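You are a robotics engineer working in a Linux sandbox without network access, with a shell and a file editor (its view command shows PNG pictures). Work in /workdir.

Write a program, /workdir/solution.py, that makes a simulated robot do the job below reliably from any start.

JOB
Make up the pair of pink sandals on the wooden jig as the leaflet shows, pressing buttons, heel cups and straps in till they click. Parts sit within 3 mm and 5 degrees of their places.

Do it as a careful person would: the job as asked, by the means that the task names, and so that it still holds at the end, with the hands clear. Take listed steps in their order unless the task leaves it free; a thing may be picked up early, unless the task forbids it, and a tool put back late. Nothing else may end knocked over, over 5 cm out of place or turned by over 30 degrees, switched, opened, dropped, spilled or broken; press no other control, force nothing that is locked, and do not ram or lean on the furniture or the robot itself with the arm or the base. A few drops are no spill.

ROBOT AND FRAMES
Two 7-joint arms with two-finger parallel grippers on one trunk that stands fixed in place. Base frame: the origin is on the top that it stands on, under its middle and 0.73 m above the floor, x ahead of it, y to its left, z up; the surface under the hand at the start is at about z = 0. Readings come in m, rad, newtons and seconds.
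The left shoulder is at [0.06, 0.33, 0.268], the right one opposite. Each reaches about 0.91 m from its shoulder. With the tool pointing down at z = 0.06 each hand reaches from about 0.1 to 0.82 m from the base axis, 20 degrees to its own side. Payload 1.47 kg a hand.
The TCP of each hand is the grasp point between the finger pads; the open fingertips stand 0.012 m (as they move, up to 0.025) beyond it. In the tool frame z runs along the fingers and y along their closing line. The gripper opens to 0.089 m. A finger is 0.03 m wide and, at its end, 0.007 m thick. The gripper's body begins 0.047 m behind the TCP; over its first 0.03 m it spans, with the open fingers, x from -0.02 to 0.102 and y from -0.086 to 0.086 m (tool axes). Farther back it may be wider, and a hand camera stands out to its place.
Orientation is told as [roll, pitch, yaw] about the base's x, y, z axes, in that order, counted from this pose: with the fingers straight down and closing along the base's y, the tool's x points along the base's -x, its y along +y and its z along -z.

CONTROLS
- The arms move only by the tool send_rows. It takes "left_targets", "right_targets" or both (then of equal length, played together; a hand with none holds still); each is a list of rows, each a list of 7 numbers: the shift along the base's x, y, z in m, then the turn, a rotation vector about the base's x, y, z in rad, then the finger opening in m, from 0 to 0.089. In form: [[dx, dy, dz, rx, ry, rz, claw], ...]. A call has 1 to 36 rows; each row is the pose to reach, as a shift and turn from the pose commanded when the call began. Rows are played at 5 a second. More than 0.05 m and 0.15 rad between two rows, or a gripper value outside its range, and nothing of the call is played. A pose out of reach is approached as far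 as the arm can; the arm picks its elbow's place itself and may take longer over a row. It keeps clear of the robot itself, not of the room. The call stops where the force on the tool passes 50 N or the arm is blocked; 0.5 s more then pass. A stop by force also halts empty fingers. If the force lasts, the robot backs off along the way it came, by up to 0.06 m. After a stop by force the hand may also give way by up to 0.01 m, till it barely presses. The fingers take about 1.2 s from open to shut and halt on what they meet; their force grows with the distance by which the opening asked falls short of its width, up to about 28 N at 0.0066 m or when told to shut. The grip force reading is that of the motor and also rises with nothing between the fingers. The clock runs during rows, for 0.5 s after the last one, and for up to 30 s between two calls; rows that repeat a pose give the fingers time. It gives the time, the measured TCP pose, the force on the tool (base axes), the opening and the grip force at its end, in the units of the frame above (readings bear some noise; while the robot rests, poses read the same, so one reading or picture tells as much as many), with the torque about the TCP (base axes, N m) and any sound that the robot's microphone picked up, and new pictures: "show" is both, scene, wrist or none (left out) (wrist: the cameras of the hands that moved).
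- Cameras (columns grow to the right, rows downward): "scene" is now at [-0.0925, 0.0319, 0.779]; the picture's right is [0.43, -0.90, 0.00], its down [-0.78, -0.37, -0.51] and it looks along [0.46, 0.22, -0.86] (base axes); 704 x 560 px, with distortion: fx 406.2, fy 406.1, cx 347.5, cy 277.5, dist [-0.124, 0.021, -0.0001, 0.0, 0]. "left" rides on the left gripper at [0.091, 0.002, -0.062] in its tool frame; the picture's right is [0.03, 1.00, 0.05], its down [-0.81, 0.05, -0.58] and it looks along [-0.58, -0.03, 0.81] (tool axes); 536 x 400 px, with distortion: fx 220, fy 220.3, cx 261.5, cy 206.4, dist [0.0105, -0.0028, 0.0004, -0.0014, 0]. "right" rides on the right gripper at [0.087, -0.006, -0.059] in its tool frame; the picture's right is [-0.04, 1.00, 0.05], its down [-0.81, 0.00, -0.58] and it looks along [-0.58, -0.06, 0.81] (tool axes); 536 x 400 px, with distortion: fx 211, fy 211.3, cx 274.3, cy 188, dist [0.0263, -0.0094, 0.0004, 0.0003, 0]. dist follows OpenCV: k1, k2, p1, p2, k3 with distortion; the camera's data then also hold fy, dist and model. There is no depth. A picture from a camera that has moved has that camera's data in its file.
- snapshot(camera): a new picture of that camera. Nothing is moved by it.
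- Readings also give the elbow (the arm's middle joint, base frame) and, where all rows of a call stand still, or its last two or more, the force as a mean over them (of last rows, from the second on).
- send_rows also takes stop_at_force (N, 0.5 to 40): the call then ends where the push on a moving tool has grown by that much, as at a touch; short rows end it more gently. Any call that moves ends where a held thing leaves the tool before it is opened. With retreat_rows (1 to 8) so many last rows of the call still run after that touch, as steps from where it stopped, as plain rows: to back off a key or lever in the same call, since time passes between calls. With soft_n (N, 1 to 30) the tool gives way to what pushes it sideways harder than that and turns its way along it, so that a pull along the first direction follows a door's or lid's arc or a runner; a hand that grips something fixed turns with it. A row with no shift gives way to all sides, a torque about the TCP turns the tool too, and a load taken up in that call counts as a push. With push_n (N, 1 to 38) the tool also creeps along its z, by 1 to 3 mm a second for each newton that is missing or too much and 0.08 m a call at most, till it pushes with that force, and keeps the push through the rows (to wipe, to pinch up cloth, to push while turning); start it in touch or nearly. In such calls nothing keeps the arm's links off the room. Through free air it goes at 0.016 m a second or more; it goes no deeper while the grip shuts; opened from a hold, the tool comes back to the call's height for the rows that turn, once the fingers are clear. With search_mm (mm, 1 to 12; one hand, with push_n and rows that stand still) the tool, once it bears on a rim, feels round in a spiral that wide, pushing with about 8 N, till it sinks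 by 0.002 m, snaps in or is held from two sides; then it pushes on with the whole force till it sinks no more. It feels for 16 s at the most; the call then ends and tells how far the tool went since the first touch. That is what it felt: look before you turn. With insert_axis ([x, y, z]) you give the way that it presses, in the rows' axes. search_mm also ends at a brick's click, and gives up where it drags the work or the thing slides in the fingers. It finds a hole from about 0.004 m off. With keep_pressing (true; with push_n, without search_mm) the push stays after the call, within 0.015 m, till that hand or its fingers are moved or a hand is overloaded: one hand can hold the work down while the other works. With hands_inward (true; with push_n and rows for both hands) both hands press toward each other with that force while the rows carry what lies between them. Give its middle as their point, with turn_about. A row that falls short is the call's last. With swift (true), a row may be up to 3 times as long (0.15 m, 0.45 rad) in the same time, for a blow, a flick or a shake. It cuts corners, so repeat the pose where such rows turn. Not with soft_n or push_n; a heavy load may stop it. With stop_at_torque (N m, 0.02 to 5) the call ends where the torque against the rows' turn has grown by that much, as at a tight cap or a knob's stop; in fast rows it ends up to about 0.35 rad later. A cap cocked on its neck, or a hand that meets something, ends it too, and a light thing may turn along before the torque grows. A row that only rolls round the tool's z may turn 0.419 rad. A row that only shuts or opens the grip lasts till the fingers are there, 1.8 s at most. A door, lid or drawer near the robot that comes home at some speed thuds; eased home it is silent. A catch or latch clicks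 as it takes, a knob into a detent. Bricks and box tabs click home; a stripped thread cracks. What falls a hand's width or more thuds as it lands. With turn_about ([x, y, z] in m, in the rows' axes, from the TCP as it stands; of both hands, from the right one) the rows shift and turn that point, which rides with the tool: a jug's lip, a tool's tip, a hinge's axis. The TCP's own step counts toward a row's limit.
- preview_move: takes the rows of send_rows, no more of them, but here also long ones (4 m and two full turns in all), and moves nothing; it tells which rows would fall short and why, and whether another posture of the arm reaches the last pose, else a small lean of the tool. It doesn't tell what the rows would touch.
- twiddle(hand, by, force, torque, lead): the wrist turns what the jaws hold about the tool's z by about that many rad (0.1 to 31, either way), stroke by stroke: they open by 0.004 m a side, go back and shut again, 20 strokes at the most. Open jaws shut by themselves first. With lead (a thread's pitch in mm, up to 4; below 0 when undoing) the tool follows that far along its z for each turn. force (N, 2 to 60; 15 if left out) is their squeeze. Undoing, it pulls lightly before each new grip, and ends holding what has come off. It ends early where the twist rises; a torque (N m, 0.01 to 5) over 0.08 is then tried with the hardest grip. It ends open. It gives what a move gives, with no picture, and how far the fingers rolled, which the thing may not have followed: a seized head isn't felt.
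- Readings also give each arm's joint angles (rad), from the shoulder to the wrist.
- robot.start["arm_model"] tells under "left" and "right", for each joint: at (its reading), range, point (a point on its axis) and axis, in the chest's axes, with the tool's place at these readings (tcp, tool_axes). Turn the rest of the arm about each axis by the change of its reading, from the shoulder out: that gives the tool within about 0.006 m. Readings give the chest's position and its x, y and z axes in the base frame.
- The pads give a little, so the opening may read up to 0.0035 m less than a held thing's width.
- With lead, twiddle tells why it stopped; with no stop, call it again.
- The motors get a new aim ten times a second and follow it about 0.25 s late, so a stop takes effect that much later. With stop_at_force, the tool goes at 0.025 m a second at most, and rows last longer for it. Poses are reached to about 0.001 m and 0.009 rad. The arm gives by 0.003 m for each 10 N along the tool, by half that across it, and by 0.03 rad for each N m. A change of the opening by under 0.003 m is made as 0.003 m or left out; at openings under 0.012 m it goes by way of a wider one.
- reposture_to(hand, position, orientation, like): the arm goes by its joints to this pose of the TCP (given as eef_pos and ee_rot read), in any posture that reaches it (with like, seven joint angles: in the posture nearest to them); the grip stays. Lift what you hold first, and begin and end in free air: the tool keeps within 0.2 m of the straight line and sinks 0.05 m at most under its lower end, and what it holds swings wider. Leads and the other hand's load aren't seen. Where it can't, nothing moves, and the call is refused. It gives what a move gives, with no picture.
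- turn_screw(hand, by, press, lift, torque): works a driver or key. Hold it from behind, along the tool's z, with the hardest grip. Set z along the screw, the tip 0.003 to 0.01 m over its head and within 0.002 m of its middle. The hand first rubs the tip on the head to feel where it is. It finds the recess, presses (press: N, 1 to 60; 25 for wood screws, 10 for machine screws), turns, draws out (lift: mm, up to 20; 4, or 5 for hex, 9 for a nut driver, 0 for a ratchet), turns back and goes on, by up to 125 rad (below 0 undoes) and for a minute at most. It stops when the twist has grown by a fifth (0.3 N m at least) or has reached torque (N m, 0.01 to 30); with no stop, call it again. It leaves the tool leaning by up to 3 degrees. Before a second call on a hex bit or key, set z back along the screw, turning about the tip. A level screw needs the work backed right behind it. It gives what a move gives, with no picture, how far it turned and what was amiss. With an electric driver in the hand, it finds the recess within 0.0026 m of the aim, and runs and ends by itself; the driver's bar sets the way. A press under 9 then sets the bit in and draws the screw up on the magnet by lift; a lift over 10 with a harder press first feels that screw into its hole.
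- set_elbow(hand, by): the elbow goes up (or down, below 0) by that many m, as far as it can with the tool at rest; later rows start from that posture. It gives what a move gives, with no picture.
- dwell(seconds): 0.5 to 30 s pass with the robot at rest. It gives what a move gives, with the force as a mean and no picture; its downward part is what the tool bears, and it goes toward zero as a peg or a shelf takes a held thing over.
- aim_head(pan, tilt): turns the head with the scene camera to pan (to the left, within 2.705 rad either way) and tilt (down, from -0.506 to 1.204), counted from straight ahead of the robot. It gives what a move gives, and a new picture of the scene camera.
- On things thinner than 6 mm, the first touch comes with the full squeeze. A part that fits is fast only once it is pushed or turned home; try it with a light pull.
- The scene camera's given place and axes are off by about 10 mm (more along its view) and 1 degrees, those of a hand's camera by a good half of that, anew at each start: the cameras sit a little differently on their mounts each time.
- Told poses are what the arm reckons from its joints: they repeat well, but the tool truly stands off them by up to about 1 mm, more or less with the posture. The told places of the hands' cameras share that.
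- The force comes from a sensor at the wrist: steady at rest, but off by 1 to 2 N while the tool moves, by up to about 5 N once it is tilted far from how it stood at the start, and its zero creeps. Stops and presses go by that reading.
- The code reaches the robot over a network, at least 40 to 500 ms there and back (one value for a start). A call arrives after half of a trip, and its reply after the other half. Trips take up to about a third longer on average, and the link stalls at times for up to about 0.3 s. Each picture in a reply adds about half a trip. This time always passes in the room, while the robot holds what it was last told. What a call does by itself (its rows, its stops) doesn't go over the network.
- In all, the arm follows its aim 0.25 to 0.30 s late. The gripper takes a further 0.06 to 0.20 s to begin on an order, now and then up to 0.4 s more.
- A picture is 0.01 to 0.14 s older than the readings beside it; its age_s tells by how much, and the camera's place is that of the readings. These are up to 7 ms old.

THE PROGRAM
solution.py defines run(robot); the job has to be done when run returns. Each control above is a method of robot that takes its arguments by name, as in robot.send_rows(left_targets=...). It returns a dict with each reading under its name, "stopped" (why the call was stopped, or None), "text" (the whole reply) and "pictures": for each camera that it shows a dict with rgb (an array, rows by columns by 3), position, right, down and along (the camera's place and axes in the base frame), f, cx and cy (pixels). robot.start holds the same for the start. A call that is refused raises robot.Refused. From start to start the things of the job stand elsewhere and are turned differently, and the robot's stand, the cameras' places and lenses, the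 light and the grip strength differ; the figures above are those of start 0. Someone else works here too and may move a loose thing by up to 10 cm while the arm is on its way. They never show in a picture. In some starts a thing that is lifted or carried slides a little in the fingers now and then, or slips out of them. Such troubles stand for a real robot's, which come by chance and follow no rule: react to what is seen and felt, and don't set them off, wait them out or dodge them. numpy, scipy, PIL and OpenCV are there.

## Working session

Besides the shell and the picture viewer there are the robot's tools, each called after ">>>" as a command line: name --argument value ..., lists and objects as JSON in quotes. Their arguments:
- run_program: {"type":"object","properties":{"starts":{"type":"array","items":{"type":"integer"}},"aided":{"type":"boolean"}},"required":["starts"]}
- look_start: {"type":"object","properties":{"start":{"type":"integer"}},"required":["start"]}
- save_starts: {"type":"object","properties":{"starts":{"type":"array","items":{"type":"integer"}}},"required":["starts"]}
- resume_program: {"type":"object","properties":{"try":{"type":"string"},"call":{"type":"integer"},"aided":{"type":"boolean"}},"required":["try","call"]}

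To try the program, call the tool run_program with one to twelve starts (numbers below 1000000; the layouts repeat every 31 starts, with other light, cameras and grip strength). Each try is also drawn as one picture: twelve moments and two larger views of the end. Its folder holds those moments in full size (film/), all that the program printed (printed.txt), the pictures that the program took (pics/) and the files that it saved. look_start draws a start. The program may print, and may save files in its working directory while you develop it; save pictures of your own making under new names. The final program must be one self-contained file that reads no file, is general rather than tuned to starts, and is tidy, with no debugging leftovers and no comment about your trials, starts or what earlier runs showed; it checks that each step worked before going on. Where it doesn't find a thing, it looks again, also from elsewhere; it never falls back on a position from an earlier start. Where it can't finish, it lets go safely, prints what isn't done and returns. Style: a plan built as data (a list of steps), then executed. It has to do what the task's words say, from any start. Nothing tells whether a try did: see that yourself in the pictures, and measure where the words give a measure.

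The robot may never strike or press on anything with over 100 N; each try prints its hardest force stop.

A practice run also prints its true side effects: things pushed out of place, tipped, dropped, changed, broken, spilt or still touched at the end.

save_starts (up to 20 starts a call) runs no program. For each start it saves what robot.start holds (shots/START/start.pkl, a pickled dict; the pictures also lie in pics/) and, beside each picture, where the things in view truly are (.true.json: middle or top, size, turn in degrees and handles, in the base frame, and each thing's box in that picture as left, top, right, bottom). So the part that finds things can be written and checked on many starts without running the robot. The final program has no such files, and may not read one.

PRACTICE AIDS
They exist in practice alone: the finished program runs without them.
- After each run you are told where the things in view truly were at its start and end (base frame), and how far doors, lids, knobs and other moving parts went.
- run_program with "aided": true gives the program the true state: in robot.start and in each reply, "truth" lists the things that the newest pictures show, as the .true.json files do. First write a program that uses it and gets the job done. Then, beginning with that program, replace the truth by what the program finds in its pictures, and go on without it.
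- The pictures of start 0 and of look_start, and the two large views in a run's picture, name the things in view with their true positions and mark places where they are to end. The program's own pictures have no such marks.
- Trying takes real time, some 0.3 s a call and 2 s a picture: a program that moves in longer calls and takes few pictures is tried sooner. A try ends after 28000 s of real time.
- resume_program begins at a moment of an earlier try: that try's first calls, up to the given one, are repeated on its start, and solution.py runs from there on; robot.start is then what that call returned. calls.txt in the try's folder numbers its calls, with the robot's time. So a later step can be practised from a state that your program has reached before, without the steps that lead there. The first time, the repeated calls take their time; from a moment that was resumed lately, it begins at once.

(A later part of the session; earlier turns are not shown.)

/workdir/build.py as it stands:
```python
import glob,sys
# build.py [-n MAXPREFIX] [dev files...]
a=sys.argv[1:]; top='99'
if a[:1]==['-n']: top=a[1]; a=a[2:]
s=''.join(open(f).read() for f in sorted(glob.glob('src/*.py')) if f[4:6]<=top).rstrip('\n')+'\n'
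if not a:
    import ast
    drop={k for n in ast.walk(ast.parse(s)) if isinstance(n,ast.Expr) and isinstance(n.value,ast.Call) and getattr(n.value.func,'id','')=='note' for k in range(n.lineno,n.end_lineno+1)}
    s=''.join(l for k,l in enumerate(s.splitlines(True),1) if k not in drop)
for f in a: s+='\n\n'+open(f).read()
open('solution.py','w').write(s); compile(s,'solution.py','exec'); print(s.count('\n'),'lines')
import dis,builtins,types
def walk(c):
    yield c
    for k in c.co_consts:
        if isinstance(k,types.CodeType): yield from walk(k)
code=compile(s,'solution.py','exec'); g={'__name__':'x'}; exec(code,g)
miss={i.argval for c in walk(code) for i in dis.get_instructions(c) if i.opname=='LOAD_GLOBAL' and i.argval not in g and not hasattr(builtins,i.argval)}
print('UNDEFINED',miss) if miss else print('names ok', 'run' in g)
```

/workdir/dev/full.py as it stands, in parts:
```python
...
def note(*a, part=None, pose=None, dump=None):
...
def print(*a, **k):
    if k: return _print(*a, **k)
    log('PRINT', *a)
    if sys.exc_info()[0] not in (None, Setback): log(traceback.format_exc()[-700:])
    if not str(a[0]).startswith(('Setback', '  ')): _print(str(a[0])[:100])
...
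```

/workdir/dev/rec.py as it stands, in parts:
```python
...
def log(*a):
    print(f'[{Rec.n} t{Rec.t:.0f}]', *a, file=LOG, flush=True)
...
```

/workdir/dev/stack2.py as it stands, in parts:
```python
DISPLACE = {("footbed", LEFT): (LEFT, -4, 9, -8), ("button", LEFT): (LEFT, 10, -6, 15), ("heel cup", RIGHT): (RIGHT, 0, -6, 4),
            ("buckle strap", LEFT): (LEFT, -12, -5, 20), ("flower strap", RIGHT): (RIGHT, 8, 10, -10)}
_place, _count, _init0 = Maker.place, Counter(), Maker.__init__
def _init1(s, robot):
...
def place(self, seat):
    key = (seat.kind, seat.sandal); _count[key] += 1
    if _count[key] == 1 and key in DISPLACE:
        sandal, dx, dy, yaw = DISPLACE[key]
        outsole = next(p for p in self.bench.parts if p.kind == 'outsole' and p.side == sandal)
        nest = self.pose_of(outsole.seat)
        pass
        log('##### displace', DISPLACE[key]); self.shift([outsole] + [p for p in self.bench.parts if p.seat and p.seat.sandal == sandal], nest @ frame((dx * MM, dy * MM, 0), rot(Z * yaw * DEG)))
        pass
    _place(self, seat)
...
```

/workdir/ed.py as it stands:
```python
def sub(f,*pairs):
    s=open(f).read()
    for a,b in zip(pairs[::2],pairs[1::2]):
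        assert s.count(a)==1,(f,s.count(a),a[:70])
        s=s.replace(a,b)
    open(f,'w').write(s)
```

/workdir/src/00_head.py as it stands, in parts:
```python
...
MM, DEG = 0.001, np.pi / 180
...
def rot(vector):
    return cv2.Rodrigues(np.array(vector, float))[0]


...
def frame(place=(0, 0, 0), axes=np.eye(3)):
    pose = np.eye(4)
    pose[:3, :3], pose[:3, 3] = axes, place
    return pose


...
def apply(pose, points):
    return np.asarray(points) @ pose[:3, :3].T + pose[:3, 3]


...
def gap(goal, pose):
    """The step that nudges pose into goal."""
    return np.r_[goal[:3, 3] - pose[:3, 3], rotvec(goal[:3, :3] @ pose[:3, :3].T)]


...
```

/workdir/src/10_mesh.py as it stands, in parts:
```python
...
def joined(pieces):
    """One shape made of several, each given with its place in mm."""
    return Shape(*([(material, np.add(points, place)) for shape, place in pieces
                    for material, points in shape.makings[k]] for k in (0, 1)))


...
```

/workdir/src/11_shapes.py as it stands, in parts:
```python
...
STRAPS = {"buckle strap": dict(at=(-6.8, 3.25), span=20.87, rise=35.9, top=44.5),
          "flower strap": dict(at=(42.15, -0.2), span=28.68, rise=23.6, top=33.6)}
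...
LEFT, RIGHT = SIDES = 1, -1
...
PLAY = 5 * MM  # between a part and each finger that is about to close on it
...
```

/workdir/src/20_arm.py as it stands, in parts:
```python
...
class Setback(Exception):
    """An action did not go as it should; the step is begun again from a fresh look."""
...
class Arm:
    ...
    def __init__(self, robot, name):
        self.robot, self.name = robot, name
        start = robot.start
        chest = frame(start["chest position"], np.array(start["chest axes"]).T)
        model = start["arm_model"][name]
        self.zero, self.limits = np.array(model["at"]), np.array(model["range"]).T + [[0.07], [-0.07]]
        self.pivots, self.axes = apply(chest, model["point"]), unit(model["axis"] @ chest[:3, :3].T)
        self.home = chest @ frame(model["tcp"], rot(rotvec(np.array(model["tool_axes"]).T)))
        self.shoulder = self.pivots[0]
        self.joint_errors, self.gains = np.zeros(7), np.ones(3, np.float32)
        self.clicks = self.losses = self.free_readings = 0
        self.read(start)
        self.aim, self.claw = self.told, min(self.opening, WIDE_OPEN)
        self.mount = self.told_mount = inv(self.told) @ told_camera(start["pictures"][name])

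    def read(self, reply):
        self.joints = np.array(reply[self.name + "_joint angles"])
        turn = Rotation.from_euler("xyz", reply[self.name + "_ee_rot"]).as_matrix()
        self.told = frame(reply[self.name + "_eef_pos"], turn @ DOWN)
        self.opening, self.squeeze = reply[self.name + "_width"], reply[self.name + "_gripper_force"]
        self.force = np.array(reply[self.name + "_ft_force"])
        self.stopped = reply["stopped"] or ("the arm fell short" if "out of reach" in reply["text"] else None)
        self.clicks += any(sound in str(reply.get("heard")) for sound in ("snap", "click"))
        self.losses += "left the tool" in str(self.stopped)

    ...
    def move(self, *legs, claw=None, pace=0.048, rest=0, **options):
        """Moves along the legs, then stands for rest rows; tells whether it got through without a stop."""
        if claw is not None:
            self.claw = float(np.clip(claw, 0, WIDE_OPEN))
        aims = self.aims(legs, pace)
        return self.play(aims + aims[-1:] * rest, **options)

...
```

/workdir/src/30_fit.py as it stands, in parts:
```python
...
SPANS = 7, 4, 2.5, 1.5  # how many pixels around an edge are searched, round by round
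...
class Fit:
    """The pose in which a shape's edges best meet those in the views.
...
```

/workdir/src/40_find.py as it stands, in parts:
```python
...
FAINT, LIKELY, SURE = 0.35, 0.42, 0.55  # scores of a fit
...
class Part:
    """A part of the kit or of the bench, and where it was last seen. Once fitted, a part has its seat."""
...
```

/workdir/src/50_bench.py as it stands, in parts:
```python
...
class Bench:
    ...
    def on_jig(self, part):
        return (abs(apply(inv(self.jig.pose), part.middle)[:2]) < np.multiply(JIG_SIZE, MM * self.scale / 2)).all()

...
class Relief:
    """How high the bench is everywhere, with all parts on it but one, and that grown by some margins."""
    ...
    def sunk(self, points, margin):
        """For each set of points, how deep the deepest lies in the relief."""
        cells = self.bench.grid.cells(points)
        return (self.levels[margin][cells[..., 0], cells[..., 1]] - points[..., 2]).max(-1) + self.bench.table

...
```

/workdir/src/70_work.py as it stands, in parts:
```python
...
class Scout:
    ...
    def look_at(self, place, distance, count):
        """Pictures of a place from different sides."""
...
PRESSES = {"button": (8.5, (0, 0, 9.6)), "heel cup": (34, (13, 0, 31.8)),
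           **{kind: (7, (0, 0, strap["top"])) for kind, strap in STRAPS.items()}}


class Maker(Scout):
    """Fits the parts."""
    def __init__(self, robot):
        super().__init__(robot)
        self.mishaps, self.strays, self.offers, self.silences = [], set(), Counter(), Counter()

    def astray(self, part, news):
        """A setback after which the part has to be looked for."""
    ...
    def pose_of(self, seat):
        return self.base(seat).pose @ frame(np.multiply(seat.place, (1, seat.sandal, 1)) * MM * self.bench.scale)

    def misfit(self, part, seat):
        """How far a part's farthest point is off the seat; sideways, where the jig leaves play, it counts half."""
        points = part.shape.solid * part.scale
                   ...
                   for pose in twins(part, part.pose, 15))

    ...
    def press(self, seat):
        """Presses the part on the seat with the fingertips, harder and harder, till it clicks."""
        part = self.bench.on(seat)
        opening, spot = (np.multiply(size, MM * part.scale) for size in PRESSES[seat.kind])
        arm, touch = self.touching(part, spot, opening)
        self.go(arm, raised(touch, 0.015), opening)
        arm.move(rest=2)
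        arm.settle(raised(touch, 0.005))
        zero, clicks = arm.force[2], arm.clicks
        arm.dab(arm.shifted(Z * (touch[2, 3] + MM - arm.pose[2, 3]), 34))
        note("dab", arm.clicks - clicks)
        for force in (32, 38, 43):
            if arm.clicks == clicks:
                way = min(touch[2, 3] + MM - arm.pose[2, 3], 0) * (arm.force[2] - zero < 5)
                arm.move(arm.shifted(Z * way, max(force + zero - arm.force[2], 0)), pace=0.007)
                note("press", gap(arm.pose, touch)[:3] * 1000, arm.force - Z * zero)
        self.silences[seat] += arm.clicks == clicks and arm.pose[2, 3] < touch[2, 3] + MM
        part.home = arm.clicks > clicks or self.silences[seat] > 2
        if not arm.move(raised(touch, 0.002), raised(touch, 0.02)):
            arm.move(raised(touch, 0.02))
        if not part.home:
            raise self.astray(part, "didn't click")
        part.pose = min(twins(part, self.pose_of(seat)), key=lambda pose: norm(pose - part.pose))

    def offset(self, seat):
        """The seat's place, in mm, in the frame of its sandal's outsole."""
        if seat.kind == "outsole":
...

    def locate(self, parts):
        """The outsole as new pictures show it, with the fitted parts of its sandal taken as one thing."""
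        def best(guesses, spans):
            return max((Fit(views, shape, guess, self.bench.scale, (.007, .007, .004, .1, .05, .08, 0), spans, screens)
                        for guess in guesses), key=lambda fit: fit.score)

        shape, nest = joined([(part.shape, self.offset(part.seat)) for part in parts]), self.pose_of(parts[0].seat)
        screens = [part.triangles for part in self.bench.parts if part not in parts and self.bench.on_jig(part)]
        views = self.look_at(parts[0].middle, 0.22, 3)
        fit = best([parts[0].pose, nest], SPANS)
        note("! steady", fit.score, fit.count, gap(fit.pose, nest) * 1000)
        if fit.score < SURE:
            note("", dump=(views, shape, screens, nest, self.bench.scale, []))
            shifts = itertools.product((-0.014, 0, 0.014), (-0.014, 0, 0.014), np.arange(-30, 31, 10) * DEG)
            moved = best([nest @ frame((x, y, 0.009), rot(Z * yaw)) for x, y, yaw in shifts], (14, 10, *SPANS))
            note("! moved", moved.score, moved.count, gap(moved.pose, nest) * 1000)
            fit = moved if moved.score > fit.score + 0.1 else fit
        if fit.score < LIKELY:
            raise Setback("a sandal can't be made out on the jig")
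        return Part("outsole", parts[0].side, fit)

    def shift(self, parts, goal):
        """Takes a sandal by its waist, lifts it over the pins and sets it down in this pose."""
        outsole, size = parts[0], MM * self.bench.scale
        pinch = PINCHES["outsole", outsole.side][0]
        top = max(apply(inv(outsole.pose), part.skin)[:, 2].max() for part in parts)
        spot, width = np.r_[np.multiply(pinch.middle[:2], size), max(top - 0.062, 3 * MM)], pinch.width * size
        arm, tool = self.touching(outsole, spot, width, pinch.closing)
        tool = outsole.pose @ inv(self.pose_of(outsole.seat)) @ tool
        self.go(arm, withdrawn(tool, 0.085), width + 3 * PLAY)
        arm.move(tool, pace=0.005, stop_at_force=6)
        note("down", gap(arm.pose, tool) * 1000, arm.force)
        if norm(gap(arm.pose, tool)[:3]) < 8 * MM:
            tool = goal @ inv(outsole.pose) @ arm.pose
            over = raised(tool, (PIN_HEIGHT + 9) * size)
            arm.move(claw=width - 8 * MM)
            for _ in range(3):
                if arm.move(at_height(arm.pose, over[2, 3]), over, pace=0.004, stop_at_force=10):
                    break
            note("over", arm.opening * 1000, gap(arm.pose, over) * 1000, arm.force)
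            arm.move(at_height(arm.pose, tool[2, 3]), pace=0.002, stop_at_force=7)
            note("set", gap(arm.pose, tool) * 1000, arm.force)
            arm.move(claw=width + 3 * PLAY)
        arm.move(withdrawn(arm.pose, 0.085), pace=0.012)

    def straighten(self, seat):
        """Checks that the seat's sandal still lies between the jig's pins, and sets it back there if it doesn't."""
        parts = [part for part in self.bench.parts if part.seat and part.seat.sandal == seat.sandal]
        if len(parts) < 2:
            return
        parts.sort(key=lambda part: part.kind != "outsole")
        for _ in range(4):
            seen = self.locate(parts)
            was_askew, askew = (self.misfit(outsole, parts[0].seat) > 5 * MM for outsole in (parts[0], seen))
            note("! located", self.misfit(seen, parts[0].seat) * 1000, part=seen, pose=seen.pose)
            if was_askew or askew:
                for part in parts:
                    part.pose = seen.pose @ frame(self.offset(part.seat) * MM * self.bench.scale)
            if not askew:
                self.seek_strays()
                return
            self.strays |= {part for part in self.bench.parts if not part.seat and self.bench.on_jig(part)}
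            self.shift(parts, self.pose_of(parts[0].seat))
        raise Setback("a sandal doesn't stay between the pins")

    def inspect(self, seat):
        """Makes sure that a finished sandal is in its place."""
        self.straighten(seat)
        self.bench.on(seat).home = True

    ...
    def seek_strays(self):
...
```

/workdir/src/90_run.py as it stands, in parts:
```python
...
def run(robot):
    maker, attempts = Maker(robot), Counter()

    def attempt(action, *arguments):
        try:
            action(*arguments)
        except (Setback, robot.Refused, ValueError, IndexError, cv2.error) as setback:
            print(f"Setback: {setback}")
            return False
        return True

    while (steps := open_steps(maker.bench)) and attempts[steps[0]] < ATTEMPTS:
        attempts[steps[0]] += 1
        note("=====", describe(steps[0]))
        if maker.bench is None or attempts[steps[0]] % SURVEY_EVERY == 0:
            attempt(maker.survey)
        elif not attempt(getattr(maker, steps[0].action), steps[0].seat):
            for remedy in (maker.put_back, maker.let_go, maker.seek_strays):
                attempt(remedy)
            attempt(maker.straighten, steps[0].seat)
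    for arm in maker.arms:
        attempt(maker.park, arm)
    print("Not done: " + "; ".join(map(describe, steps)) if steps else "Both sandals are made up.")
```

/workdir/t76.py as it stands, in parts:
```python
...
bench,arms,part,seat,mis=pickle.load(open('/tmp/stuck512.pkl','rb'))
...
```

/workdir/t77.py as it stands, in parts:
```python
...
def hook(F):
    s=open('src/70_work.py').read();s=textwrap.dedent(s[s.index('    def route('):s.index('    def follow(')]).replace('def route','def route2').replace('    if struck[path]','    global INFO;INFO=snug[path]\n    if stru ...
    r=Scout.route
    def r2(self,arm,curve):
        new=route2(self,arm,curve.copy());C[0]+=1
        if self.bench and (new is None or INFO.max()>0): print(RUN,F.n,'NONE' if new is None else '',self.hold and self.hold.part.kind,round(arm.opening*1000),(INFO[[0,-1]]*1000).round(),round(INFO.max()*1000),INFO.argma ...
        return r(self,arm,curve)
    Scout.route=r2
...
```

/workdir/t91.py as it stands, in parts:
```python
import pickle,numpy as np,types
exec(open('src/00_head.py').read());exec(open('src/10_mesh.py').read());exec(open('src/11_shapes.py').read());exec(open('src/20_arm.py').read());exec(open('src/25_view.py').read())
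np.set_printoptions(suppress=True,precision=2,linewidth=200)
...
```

```bash
cd /workdir && python - <<'E'
from ed import sub
s=open('src/70_work.py').read()
a=s.index('    def locate(self'); b=s.index('    def shift(self')
s=s[:a]+'''    def arrange(self, parts, pose):
        """Notes that the fitted parts of a sandal lie on an outsole with this pose."""
        for part in parts:
            part.pose = pose @ frame(self.offset(part.seat) * MM * self.bench.scale)

    def locate(self, parts):
        """The outsole as new pictures show it, with the fitted parts of its sandal taken as one thing."""
        def best(guesses, spans):
            fits = (Fit(views, shape, guess, self.bench.scale, (.007, .007, .004, .1, .05, .08, 0), spans, screens)
                    for guess in guesses)
            return max((Part("outsole", parts[0].side, fit) for fit in fits), key=lambda part: part.score)

        shape, nest = joined([(part.shape, self.offset(part.seat)) for part in parts]), self.pose_of(parts[0].seat)
        screens = [part.triangles for part in self.bench.parts if part not in parts and self.bench.on_jig(part)]
        views = self.look_at(parts[0].middle, 0.22, 3)
        seen = best([nest], SPANS)
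        note("! steady", len(parts), seen.score, gap(seen.pose, nest) * 1000)
        if seen.score < LIKELY or self.misfit(seen, parts[0].seat) > ASKEW:
            note("", dump=(views, shape, screens, nest, self.bench.scale, []))
            shifts = itertools.product((-0.014, 0, 0.014), (-0.014, 0, 0.014), np.arange(-30, 31, 10) * DEG)
            seen = best([seen.pose] + [nest @ frame((x, y, 0.009), rot(Z * yaw)) for x, y, yaw in shifts],
                        (14, 10, *SPANS))
            note("! moved", seen.score, gap(seen.pose, nest) * 1000)
            if seen.score < (LIKELY + SURE) / 2:
                raise Setback("a sandal can't be made out on the jig")
        return seen

'''+s[b:]
a=s.index('    def straighten(self'); b=s.index('    def inspect(self')
s=s[:a]+'''    def fitted(self, sandal):
        """The parts that are on the seats of a sandal, with its outsole first."""
        parts = [part for part in self.bench.parts if part.seat and part.seat.sandal == sandal]
        return sorted(parts, key=lambda part: part.kind != "outsole")

    def straighten(self, sandal):
        """Checks that a sandal still lies between the jig's pins, and sets it back there if it doesn't."""
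        if not (parts := self.fitted(sandal)):
            return
        for shifts in range(3):
            seen = self.locate(parts)
            askew = self.misfit(seen, parts[0].seat) > ASKEW
            note("! located", self.misfit(seen, parts[0].seat) * 1000, part=seen, pose=seen.pose)
            if askew or shifts:
                self.arrange(parts, seen.pose)
            if not askew:
                return
            self.strays |= {part for part in self.bench.parts if not part.seat and self.bench.on_jig(part)}
            self.shift(parts, self.pose_of(parts[0].seat))
            self.seek_strays()
        raise Setback("a sandal doesn't stay between the pins")

    def heed_pops(self, sandal):
        """If something was heard to spring loose, has the sandal's parts pressed once more, with or without a click."""
        heard, self.pops = self.pops, sum(arm.pops for arm in self.arms)
        for part in self.fitted(sandal):
            if self.pops > heard and part.home and part.kind in PRESSES:
                spot = apply(part.pose, np.multiply([PRESSES[part.kind][1]], MM * part.scale))
                if Relief(self.bench, part).sunk(spot, WIDE) < 0:
                    part.home, self.silences[part.seat] = False, SILENCES
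                else:
                    print(f"A {part.kind} may have sprung loose where the fingers can't get at it.")

'''+s[b:]
open('src/70_work.py','w').write(s)
sub('src/70_work.py','''            arm.move(claw=width + 3 * PLAY)
''','''            arm.move(claw=width + 3 * PLAY)
            self.arrange(parts, goal)
''','self.silences[seat] > 2','self.silences[seat] > SILENCES',
'''for kind, strap in STRAPS.items()}}
''','''for kind, strap in STRAPS.items()}}
SILENCES = 2  # a part that lies deep enough and takes more hard presses than this without a click is home already
ASKEW = 5 * MM  # the misfit of a sandal that is no longer between the pins
''','''set(), Counter(), Counter()
''','''set(), Counter(), Counter()
        self.pops = 0
''')
sub('src/20_arm.py','self.clicks = self.losses =','self.clicks = self.pops = self.losses =','''        self.losses += "left''','''        self.pops += "pop" in str(reply.get("heard"))
        self.losses += "left''')
sub('src/90_run.py','''            attempt(maker.survey)
        elif not attempt(getattr(maker, steps[0].action), steps[0].seat):
            for remedy in (maker.put_back, maker.let_go, maker.seek_strays):
                attempt(remedy)
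            attempt(maker.straighten, steps[0].seat)
''','''            attempt(maker.survey)
            continue
        action, seat = steps[0]
        if not attempt(getattr(maker, action), seat):
            for remedy in (maker.put_back, maker.let_go, maker.seek_strays):
                attempt(remedy)
            attempt(maker.straighten, seat.sandal)
        maker.heed_pops(seat.sandal)
''')
sub('src/70_work.py','self.straighten(seat)\n','self.straighten(seat.sandal)\n')
s=open('dev/stack2.py').read()
s=s.replace("log('##### displace', DISPLACE[key]); self.shift([outsole] + [p for p in self.bench.parts if p.seat and p.seat.sandal == sandal], nest @ frame((dx * MM, dy * MM, 0), rot(Z * yaw * DEG)))",
"""log('##### displace', DISPLACE[key]); old = [(p, p.pose) for p in self.bench.parts]; self.shift(self.fitted(sandal), nest @ frame((dx * MM, dy * MM, 0), rot(Z * yaw * DEG)))
        for p, pose in old: p.pose = pose
        if key[0] == 'heel cup': self.arms[0].pops += 1""")
s='''DISPLACE = {("midsole", LEFT): (LEFT, 5, 7, 10), ("footbed", RIGHT): (RIGHT, -4, 9, -8), ("button", LEFT): (LEFT, 10, -6, 15), ("button", RIGHT): (RIGHT, 0, 5, 3), ("heel cup", RIGHT): (RIGHT, -10, 0, 0),
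            ("flower strap", RIGHT): (LEFT, 8, 10, -10)}
'''+s[s.index('_place, _count'):]
open('dev/stack2.py','w').write(s)
E
cat dev/stack2.py; sed -i '/^def _init1/,/^Maker.__init__ = _init1/d' dev/stack2.py; python build.py dev/rec.py dev/full.py dev/stack2.py
```

```text
DISPLACE = {("midsole", LEFT): (LEFT, 5, 7, 10), ("footbed", RIGHT): (RIGHT, -4, 9, -8), ("button", LEFT): (LEFT, 10, -6, 15), ("button", RIGHT): (RIGHT, 0, 5, 3), ("heel cup", RIGHT): (RIGHT, -10, 0, 0),
            ("flower strap", RIGHT): (LEFT, 8, 10, -10)}
_place, _count, _init0 = Maker.place, Counter(), Maker.__init__
def _init1(s, robot):
    _init0(s, robot)
    for p in s.bench.parts: p.home = getattr(p, 'clicked', getattr(p, 'home', False))
Maker.__init__ = _init1
def place(self, seat):
    key = (seat.kind, seat.sandal); _count[key] += 1
    if _count[key] == 1 and key in DISPLACE:
        sandal, dx, dy, yaw = DISPLACE[key]
        outsole = next(p for p in self.bench.parts if p.kind == 'outsole' and p.side == sandal)
        nest = self.pose_of(outsole.seat)
        pass
        log('##### displace', DISPLACE[key]); old = [(p, p.pose) for p in self.bench.parts]; self.shift(self.fitted(sandal), nest @ frame((dx * MM, dy * MM, 0), rot(Z * yaw * DEG)))
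        for p, pose in old: p.pose = pose
        if key[0] == 'heel cup': self.arms[0].pops += 1
        pass
    _place(self, seat)
Maker.place = place
ATTEMPTS = 5
2280 lines
names ok True
```

>>> run_program --starts '[222,224,226]' --aided true

```text
start 222: the program ran to its end; ended at 1427 s after 1179 calls; force stops 0; side effects: none; picture: runs/086_start222/film.png
truly, at the start (base frame, m): left black outsole middle [0.334, 0.156, 0.011], turned -13.0 degrees; left cork midsole middle [0.338, 0.272, 0.0], turned 11.0 degrees; left cream footbed middle [0.35, 0.379, -0.002], turned -18.0 degrees; right black outsole middle [0.244, -0.197, 0.011], turned -18.0 degrees; right cork midsole middle [0.137, -0.019, 0.0], turned -111.0 degrees; right cream footbed middle [0.234, -0.369, -0.002], turned -20.0 degrees; teal cushion button middle [0.147, 0.116, -0.002], turned 88.0 degrees; teal cushion button middle [0.164, 0.283, -0.002], turned -115.0 degrees; pink heel cup middle [0.722, 0.269, 0.013], turned 72.0 degrees; pink buckle strap middle [0.624, 0.207, 0.003], turned -174.0 degrees; pink flower strap middle [0.547, 0.313, 0.018], turned -13.0 degrees; teal cushion button middle [0.185, -0.261, -0.002], turned -156.0 degrees; teal cushion button middle [0.256, -0.046, -0.002], turned 108.0 degrees; pink heel cup middle [0.457, -0.366, 0.013], turned -49.0 degrees; pink buckle strap middle [0.534, -0.444, 0.003], turned -174.0 degrees; pink flower strap middle [0.292, -0.29, 0.003], turned -161.0 degrees
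truly, at the end (base frame, m): left black outsole middle [0.398, 0.033, 0.024], turned -12.0 degrees; left cork midsole middle [0.398, 0.033, 0.022], turned -12.0 degrees; left cream footbed middle [0.398, 0.034, 0.033], turned -12.0 degrees; right black outsole middle [0.374, -0.079, 0.024], turned -13.0 degrees; right cork midsole middle [0.374, -0.079, 0.022], turned -13.0 degrees; right cream footbed middle [0.374, -0.079, 0.033], turned -14.0 degrees; teal cushion button middle [0.415, 0.03, 0.042], turned 6.0 degrees; teal cushion button middle [0.344, 0.046, 0.042], turned -46.0 degrees; pink heel cup middle [0.722, 0.269, 0.013], turned 72.0 degrees; pink buckle strap middle [0.624, 0.207, 0.003], turned -174.0 degrees; pink flower strap middle [0.547, 0.313, 0.018], turned -13.0 degrees; teal cushion button middle [0.227, 0.027, -0.002], turned 50.0 degrees; teal cushion button middle [0.256, -0.046, -0.002], turned 108.0 degrees; pink heel cup middle [0.457, -0.366, 0.013], turned -49.0 degrees; pink buckle strap middle [0.534, -0.444, 0.003], turned -174.0 degrees; pink flower strap middle [0.292, -0.29, 0.003], turned -161.0 degrees
Not done: place the footbed of the right sandal; place the button of the right sandal; press the but

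start 224: the program ran to its end; ended at 2317 s after 1399 calls; force stops 0; side effects: none; picture: runs/086_start224/film.png
truly, at the start (base frame, m): left black outsole middle [0.347, 0.242, 0.014], turned 33.0 degrees; left cork midsole middle [0.254, 0.14, 0.003], turned 179.0 degrees; left cream footbed middle [0.339, 0.808, 0.001], turned -11.0 degrees; right black outsole middle [0.338, 0.581, 0.014], turned -14.0 degrees; right cork midsole middle [0.304, 0.023, 0.003], turned -1.0 degrees; right cream footbed middle [0.328, 0.677, 0.001], turned 168.0 degrees; teal cushion button middle [0.185, 0.552, 0.001], turned 5.0 degrees; teal cushion button middle [0.269, 0.425, 0.001], turned -91.0 degrees; pink heel cup middle [0.501, 0.612, 0.021], turned -4.0 degrees; pink buckle strap middle [0.511, 0.689, 0.026], turned -4.0 degrees; pink flower strap middle [0.569, 0.717, 0.009], turned 22.0 degrees; teal cushion button middle [0.192, 0.409, 0.001], turned -139.0 degrees; teal cushion button middle [0.196, 0.361, 0.001], turned 75.0 degrees; pink heel cup middle [0.562, 0.088, 0.016], turned 63.0 degrees; pink buckle strap middle [0.475, 0.14, 0.026], turned -4.0 degrees; pink flower strap middle [0.562, 0.004, 0.006], turned -136.0 degrees
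truly, at the end (base frame, m): left black outsole middle [0.411, 0.476, 0.027], turned -4.0 degrees; left cork midsole middle [0.412, 0.476, 0.025], turned -3.0 degrees; left cream footbed middle [0.412, 0.476, 0.035], turned -3.0 degrees; right black outsole middle [0.403, 0.363, 0.027], turned -4.0 degrees; right cork midsole middle [0.403, 0.363, 0.025], turned -4.0 degrees; right cream footbed middle [0.404, 0.363, 0.035], turned -4.0 degrees; teal cushion button middle [0.428, 0.476, 0.044], turned 77.0 degrees; pink heel cup middle [0.358, 0.48, 0.052], turned -3.0 degrees; pink buckle strap middle [0.405, 0.48, 0.057], turned 177.0 degrees; pink flower strap middle [0.451, 0.474, 0.052], turned -4.0 degrees; teal cushion button middle [0.42, 0.361, 0.044], turned -107.0 degrees; teal cushion button middle [0.349, 0.366, 0.044], turned 0.0 degrees; pink heel cup middle [0.35, 0.366, 0.052], turned -4.0 degrees; pink buckle strap middle [0.397, 0.36, 0.057], turned -4.0 degrees; pink flower strap middle [0.443, 0.36, 0.052], turned 176.0 degrees; finisher leaflet middle [0.591, -0.378, 0.123], turned -94.0 degrees
Both sandals are made up.

start 226: the program ran to its end; ended at 1759 s after 1365 calls; force stops 1, the hardest at 54 N; side effects: none; picture: runs/086_start226/film.png
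truly, at the start (base frame, m): left black outsole middle [0.299, 0.581, 0.011], turned -4.0 degrees; left cork midsole middle [0.237, 0.675, 0.0], turned -14.0 degrees; left cream footbed middle [0.409, 0.782, -0.002], turned 0.0 degrees; right black outsole middle [0.338, 0.217, 0.011], turned -8.0 degrees; right cork midsole middle [0.296, 0.092, 0.0], turned -1.0 degrees; right cream footbed middle [0.281, 0.008, -0.002], turned -18.0 degrees; teal cushion button middle [0.232, 0.381, -0.002], turned -136.0 degrees; teal cushion button middle [0.141, 0.491, -0.002], turned 3.0 degrees; pink heel cup middle [0.711, 0.641, 0.013], turned -81.0 degrees; pink buckle strap middle [0.616, 0.615, 0.002], turned 165.0 degrees; pink flower strap middle [0.635, 0.774, 0.003], turned 25.0 degrees; teal cushion button middle [0.172, 0.37, -0.002], turned 144.0 degrees; teal cushion button middle [0.177, 0.304, -0.002], turned -39.0 degrees; pink heel cup middle [0.474, 0.182, 0.018], turned -8.0 degrees; pink buckle strap middle [0.619, 0.065, 0.002], turned -69.0 degrees; pink flower strap middle [0.457, 0.016, 0.018], turned -8.0 degrees
truly, at the end (base frame, m): left black outsole middle [0.429, 0.444, 0.024], turned -8.0 degrees; left cork midsole middle [0.429, 0.444, 0.022], turned -8.0 degrees; left cream footbed middle [0.429, 0.445, 0.033], turned -7.0 degrees; right black outsole middle [0.412, 0.329, 0.024], turned -8.0 degrees; right cork midsole middle [0.413, 0.329, 0.022], turned -8.0 degrees; right cream footbed middle [0.412, 0.329, 0.033], turned -8.0 degrees; teal cushion button middle [0.446, 0.442, 0.042], turned -78.0 degrees; teal cushion button middle [0.373, 0.452, 0.042], turned -123.0 degrees; pink heel cup middle [0.374, 0.452, 0.05], turned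 -7.0 degrees; pink buckle strap middle [0.423, 0.448, 0.055], turned -7.0 degrees; pink flower strap middle [0.469, 0.439, 0.05], turned 173.0 degrees; teal cushion button middle [0.43, 0.326, 0.042], turned -178.0 degrees; teal cushion button middle [0.357, 0.336, 0.042], turned -108.0 degrees; pink heel cup middle [0.357, 0.336, 0.05], turned -8.0 degrees; pink buckle strap middle [0.405, 0.327, 0.055], turned -8.0 degrees; pink flower strap middle [0.452, 0.323, 0.05], turned -9.0 degrees
Both sandals are made up.
```

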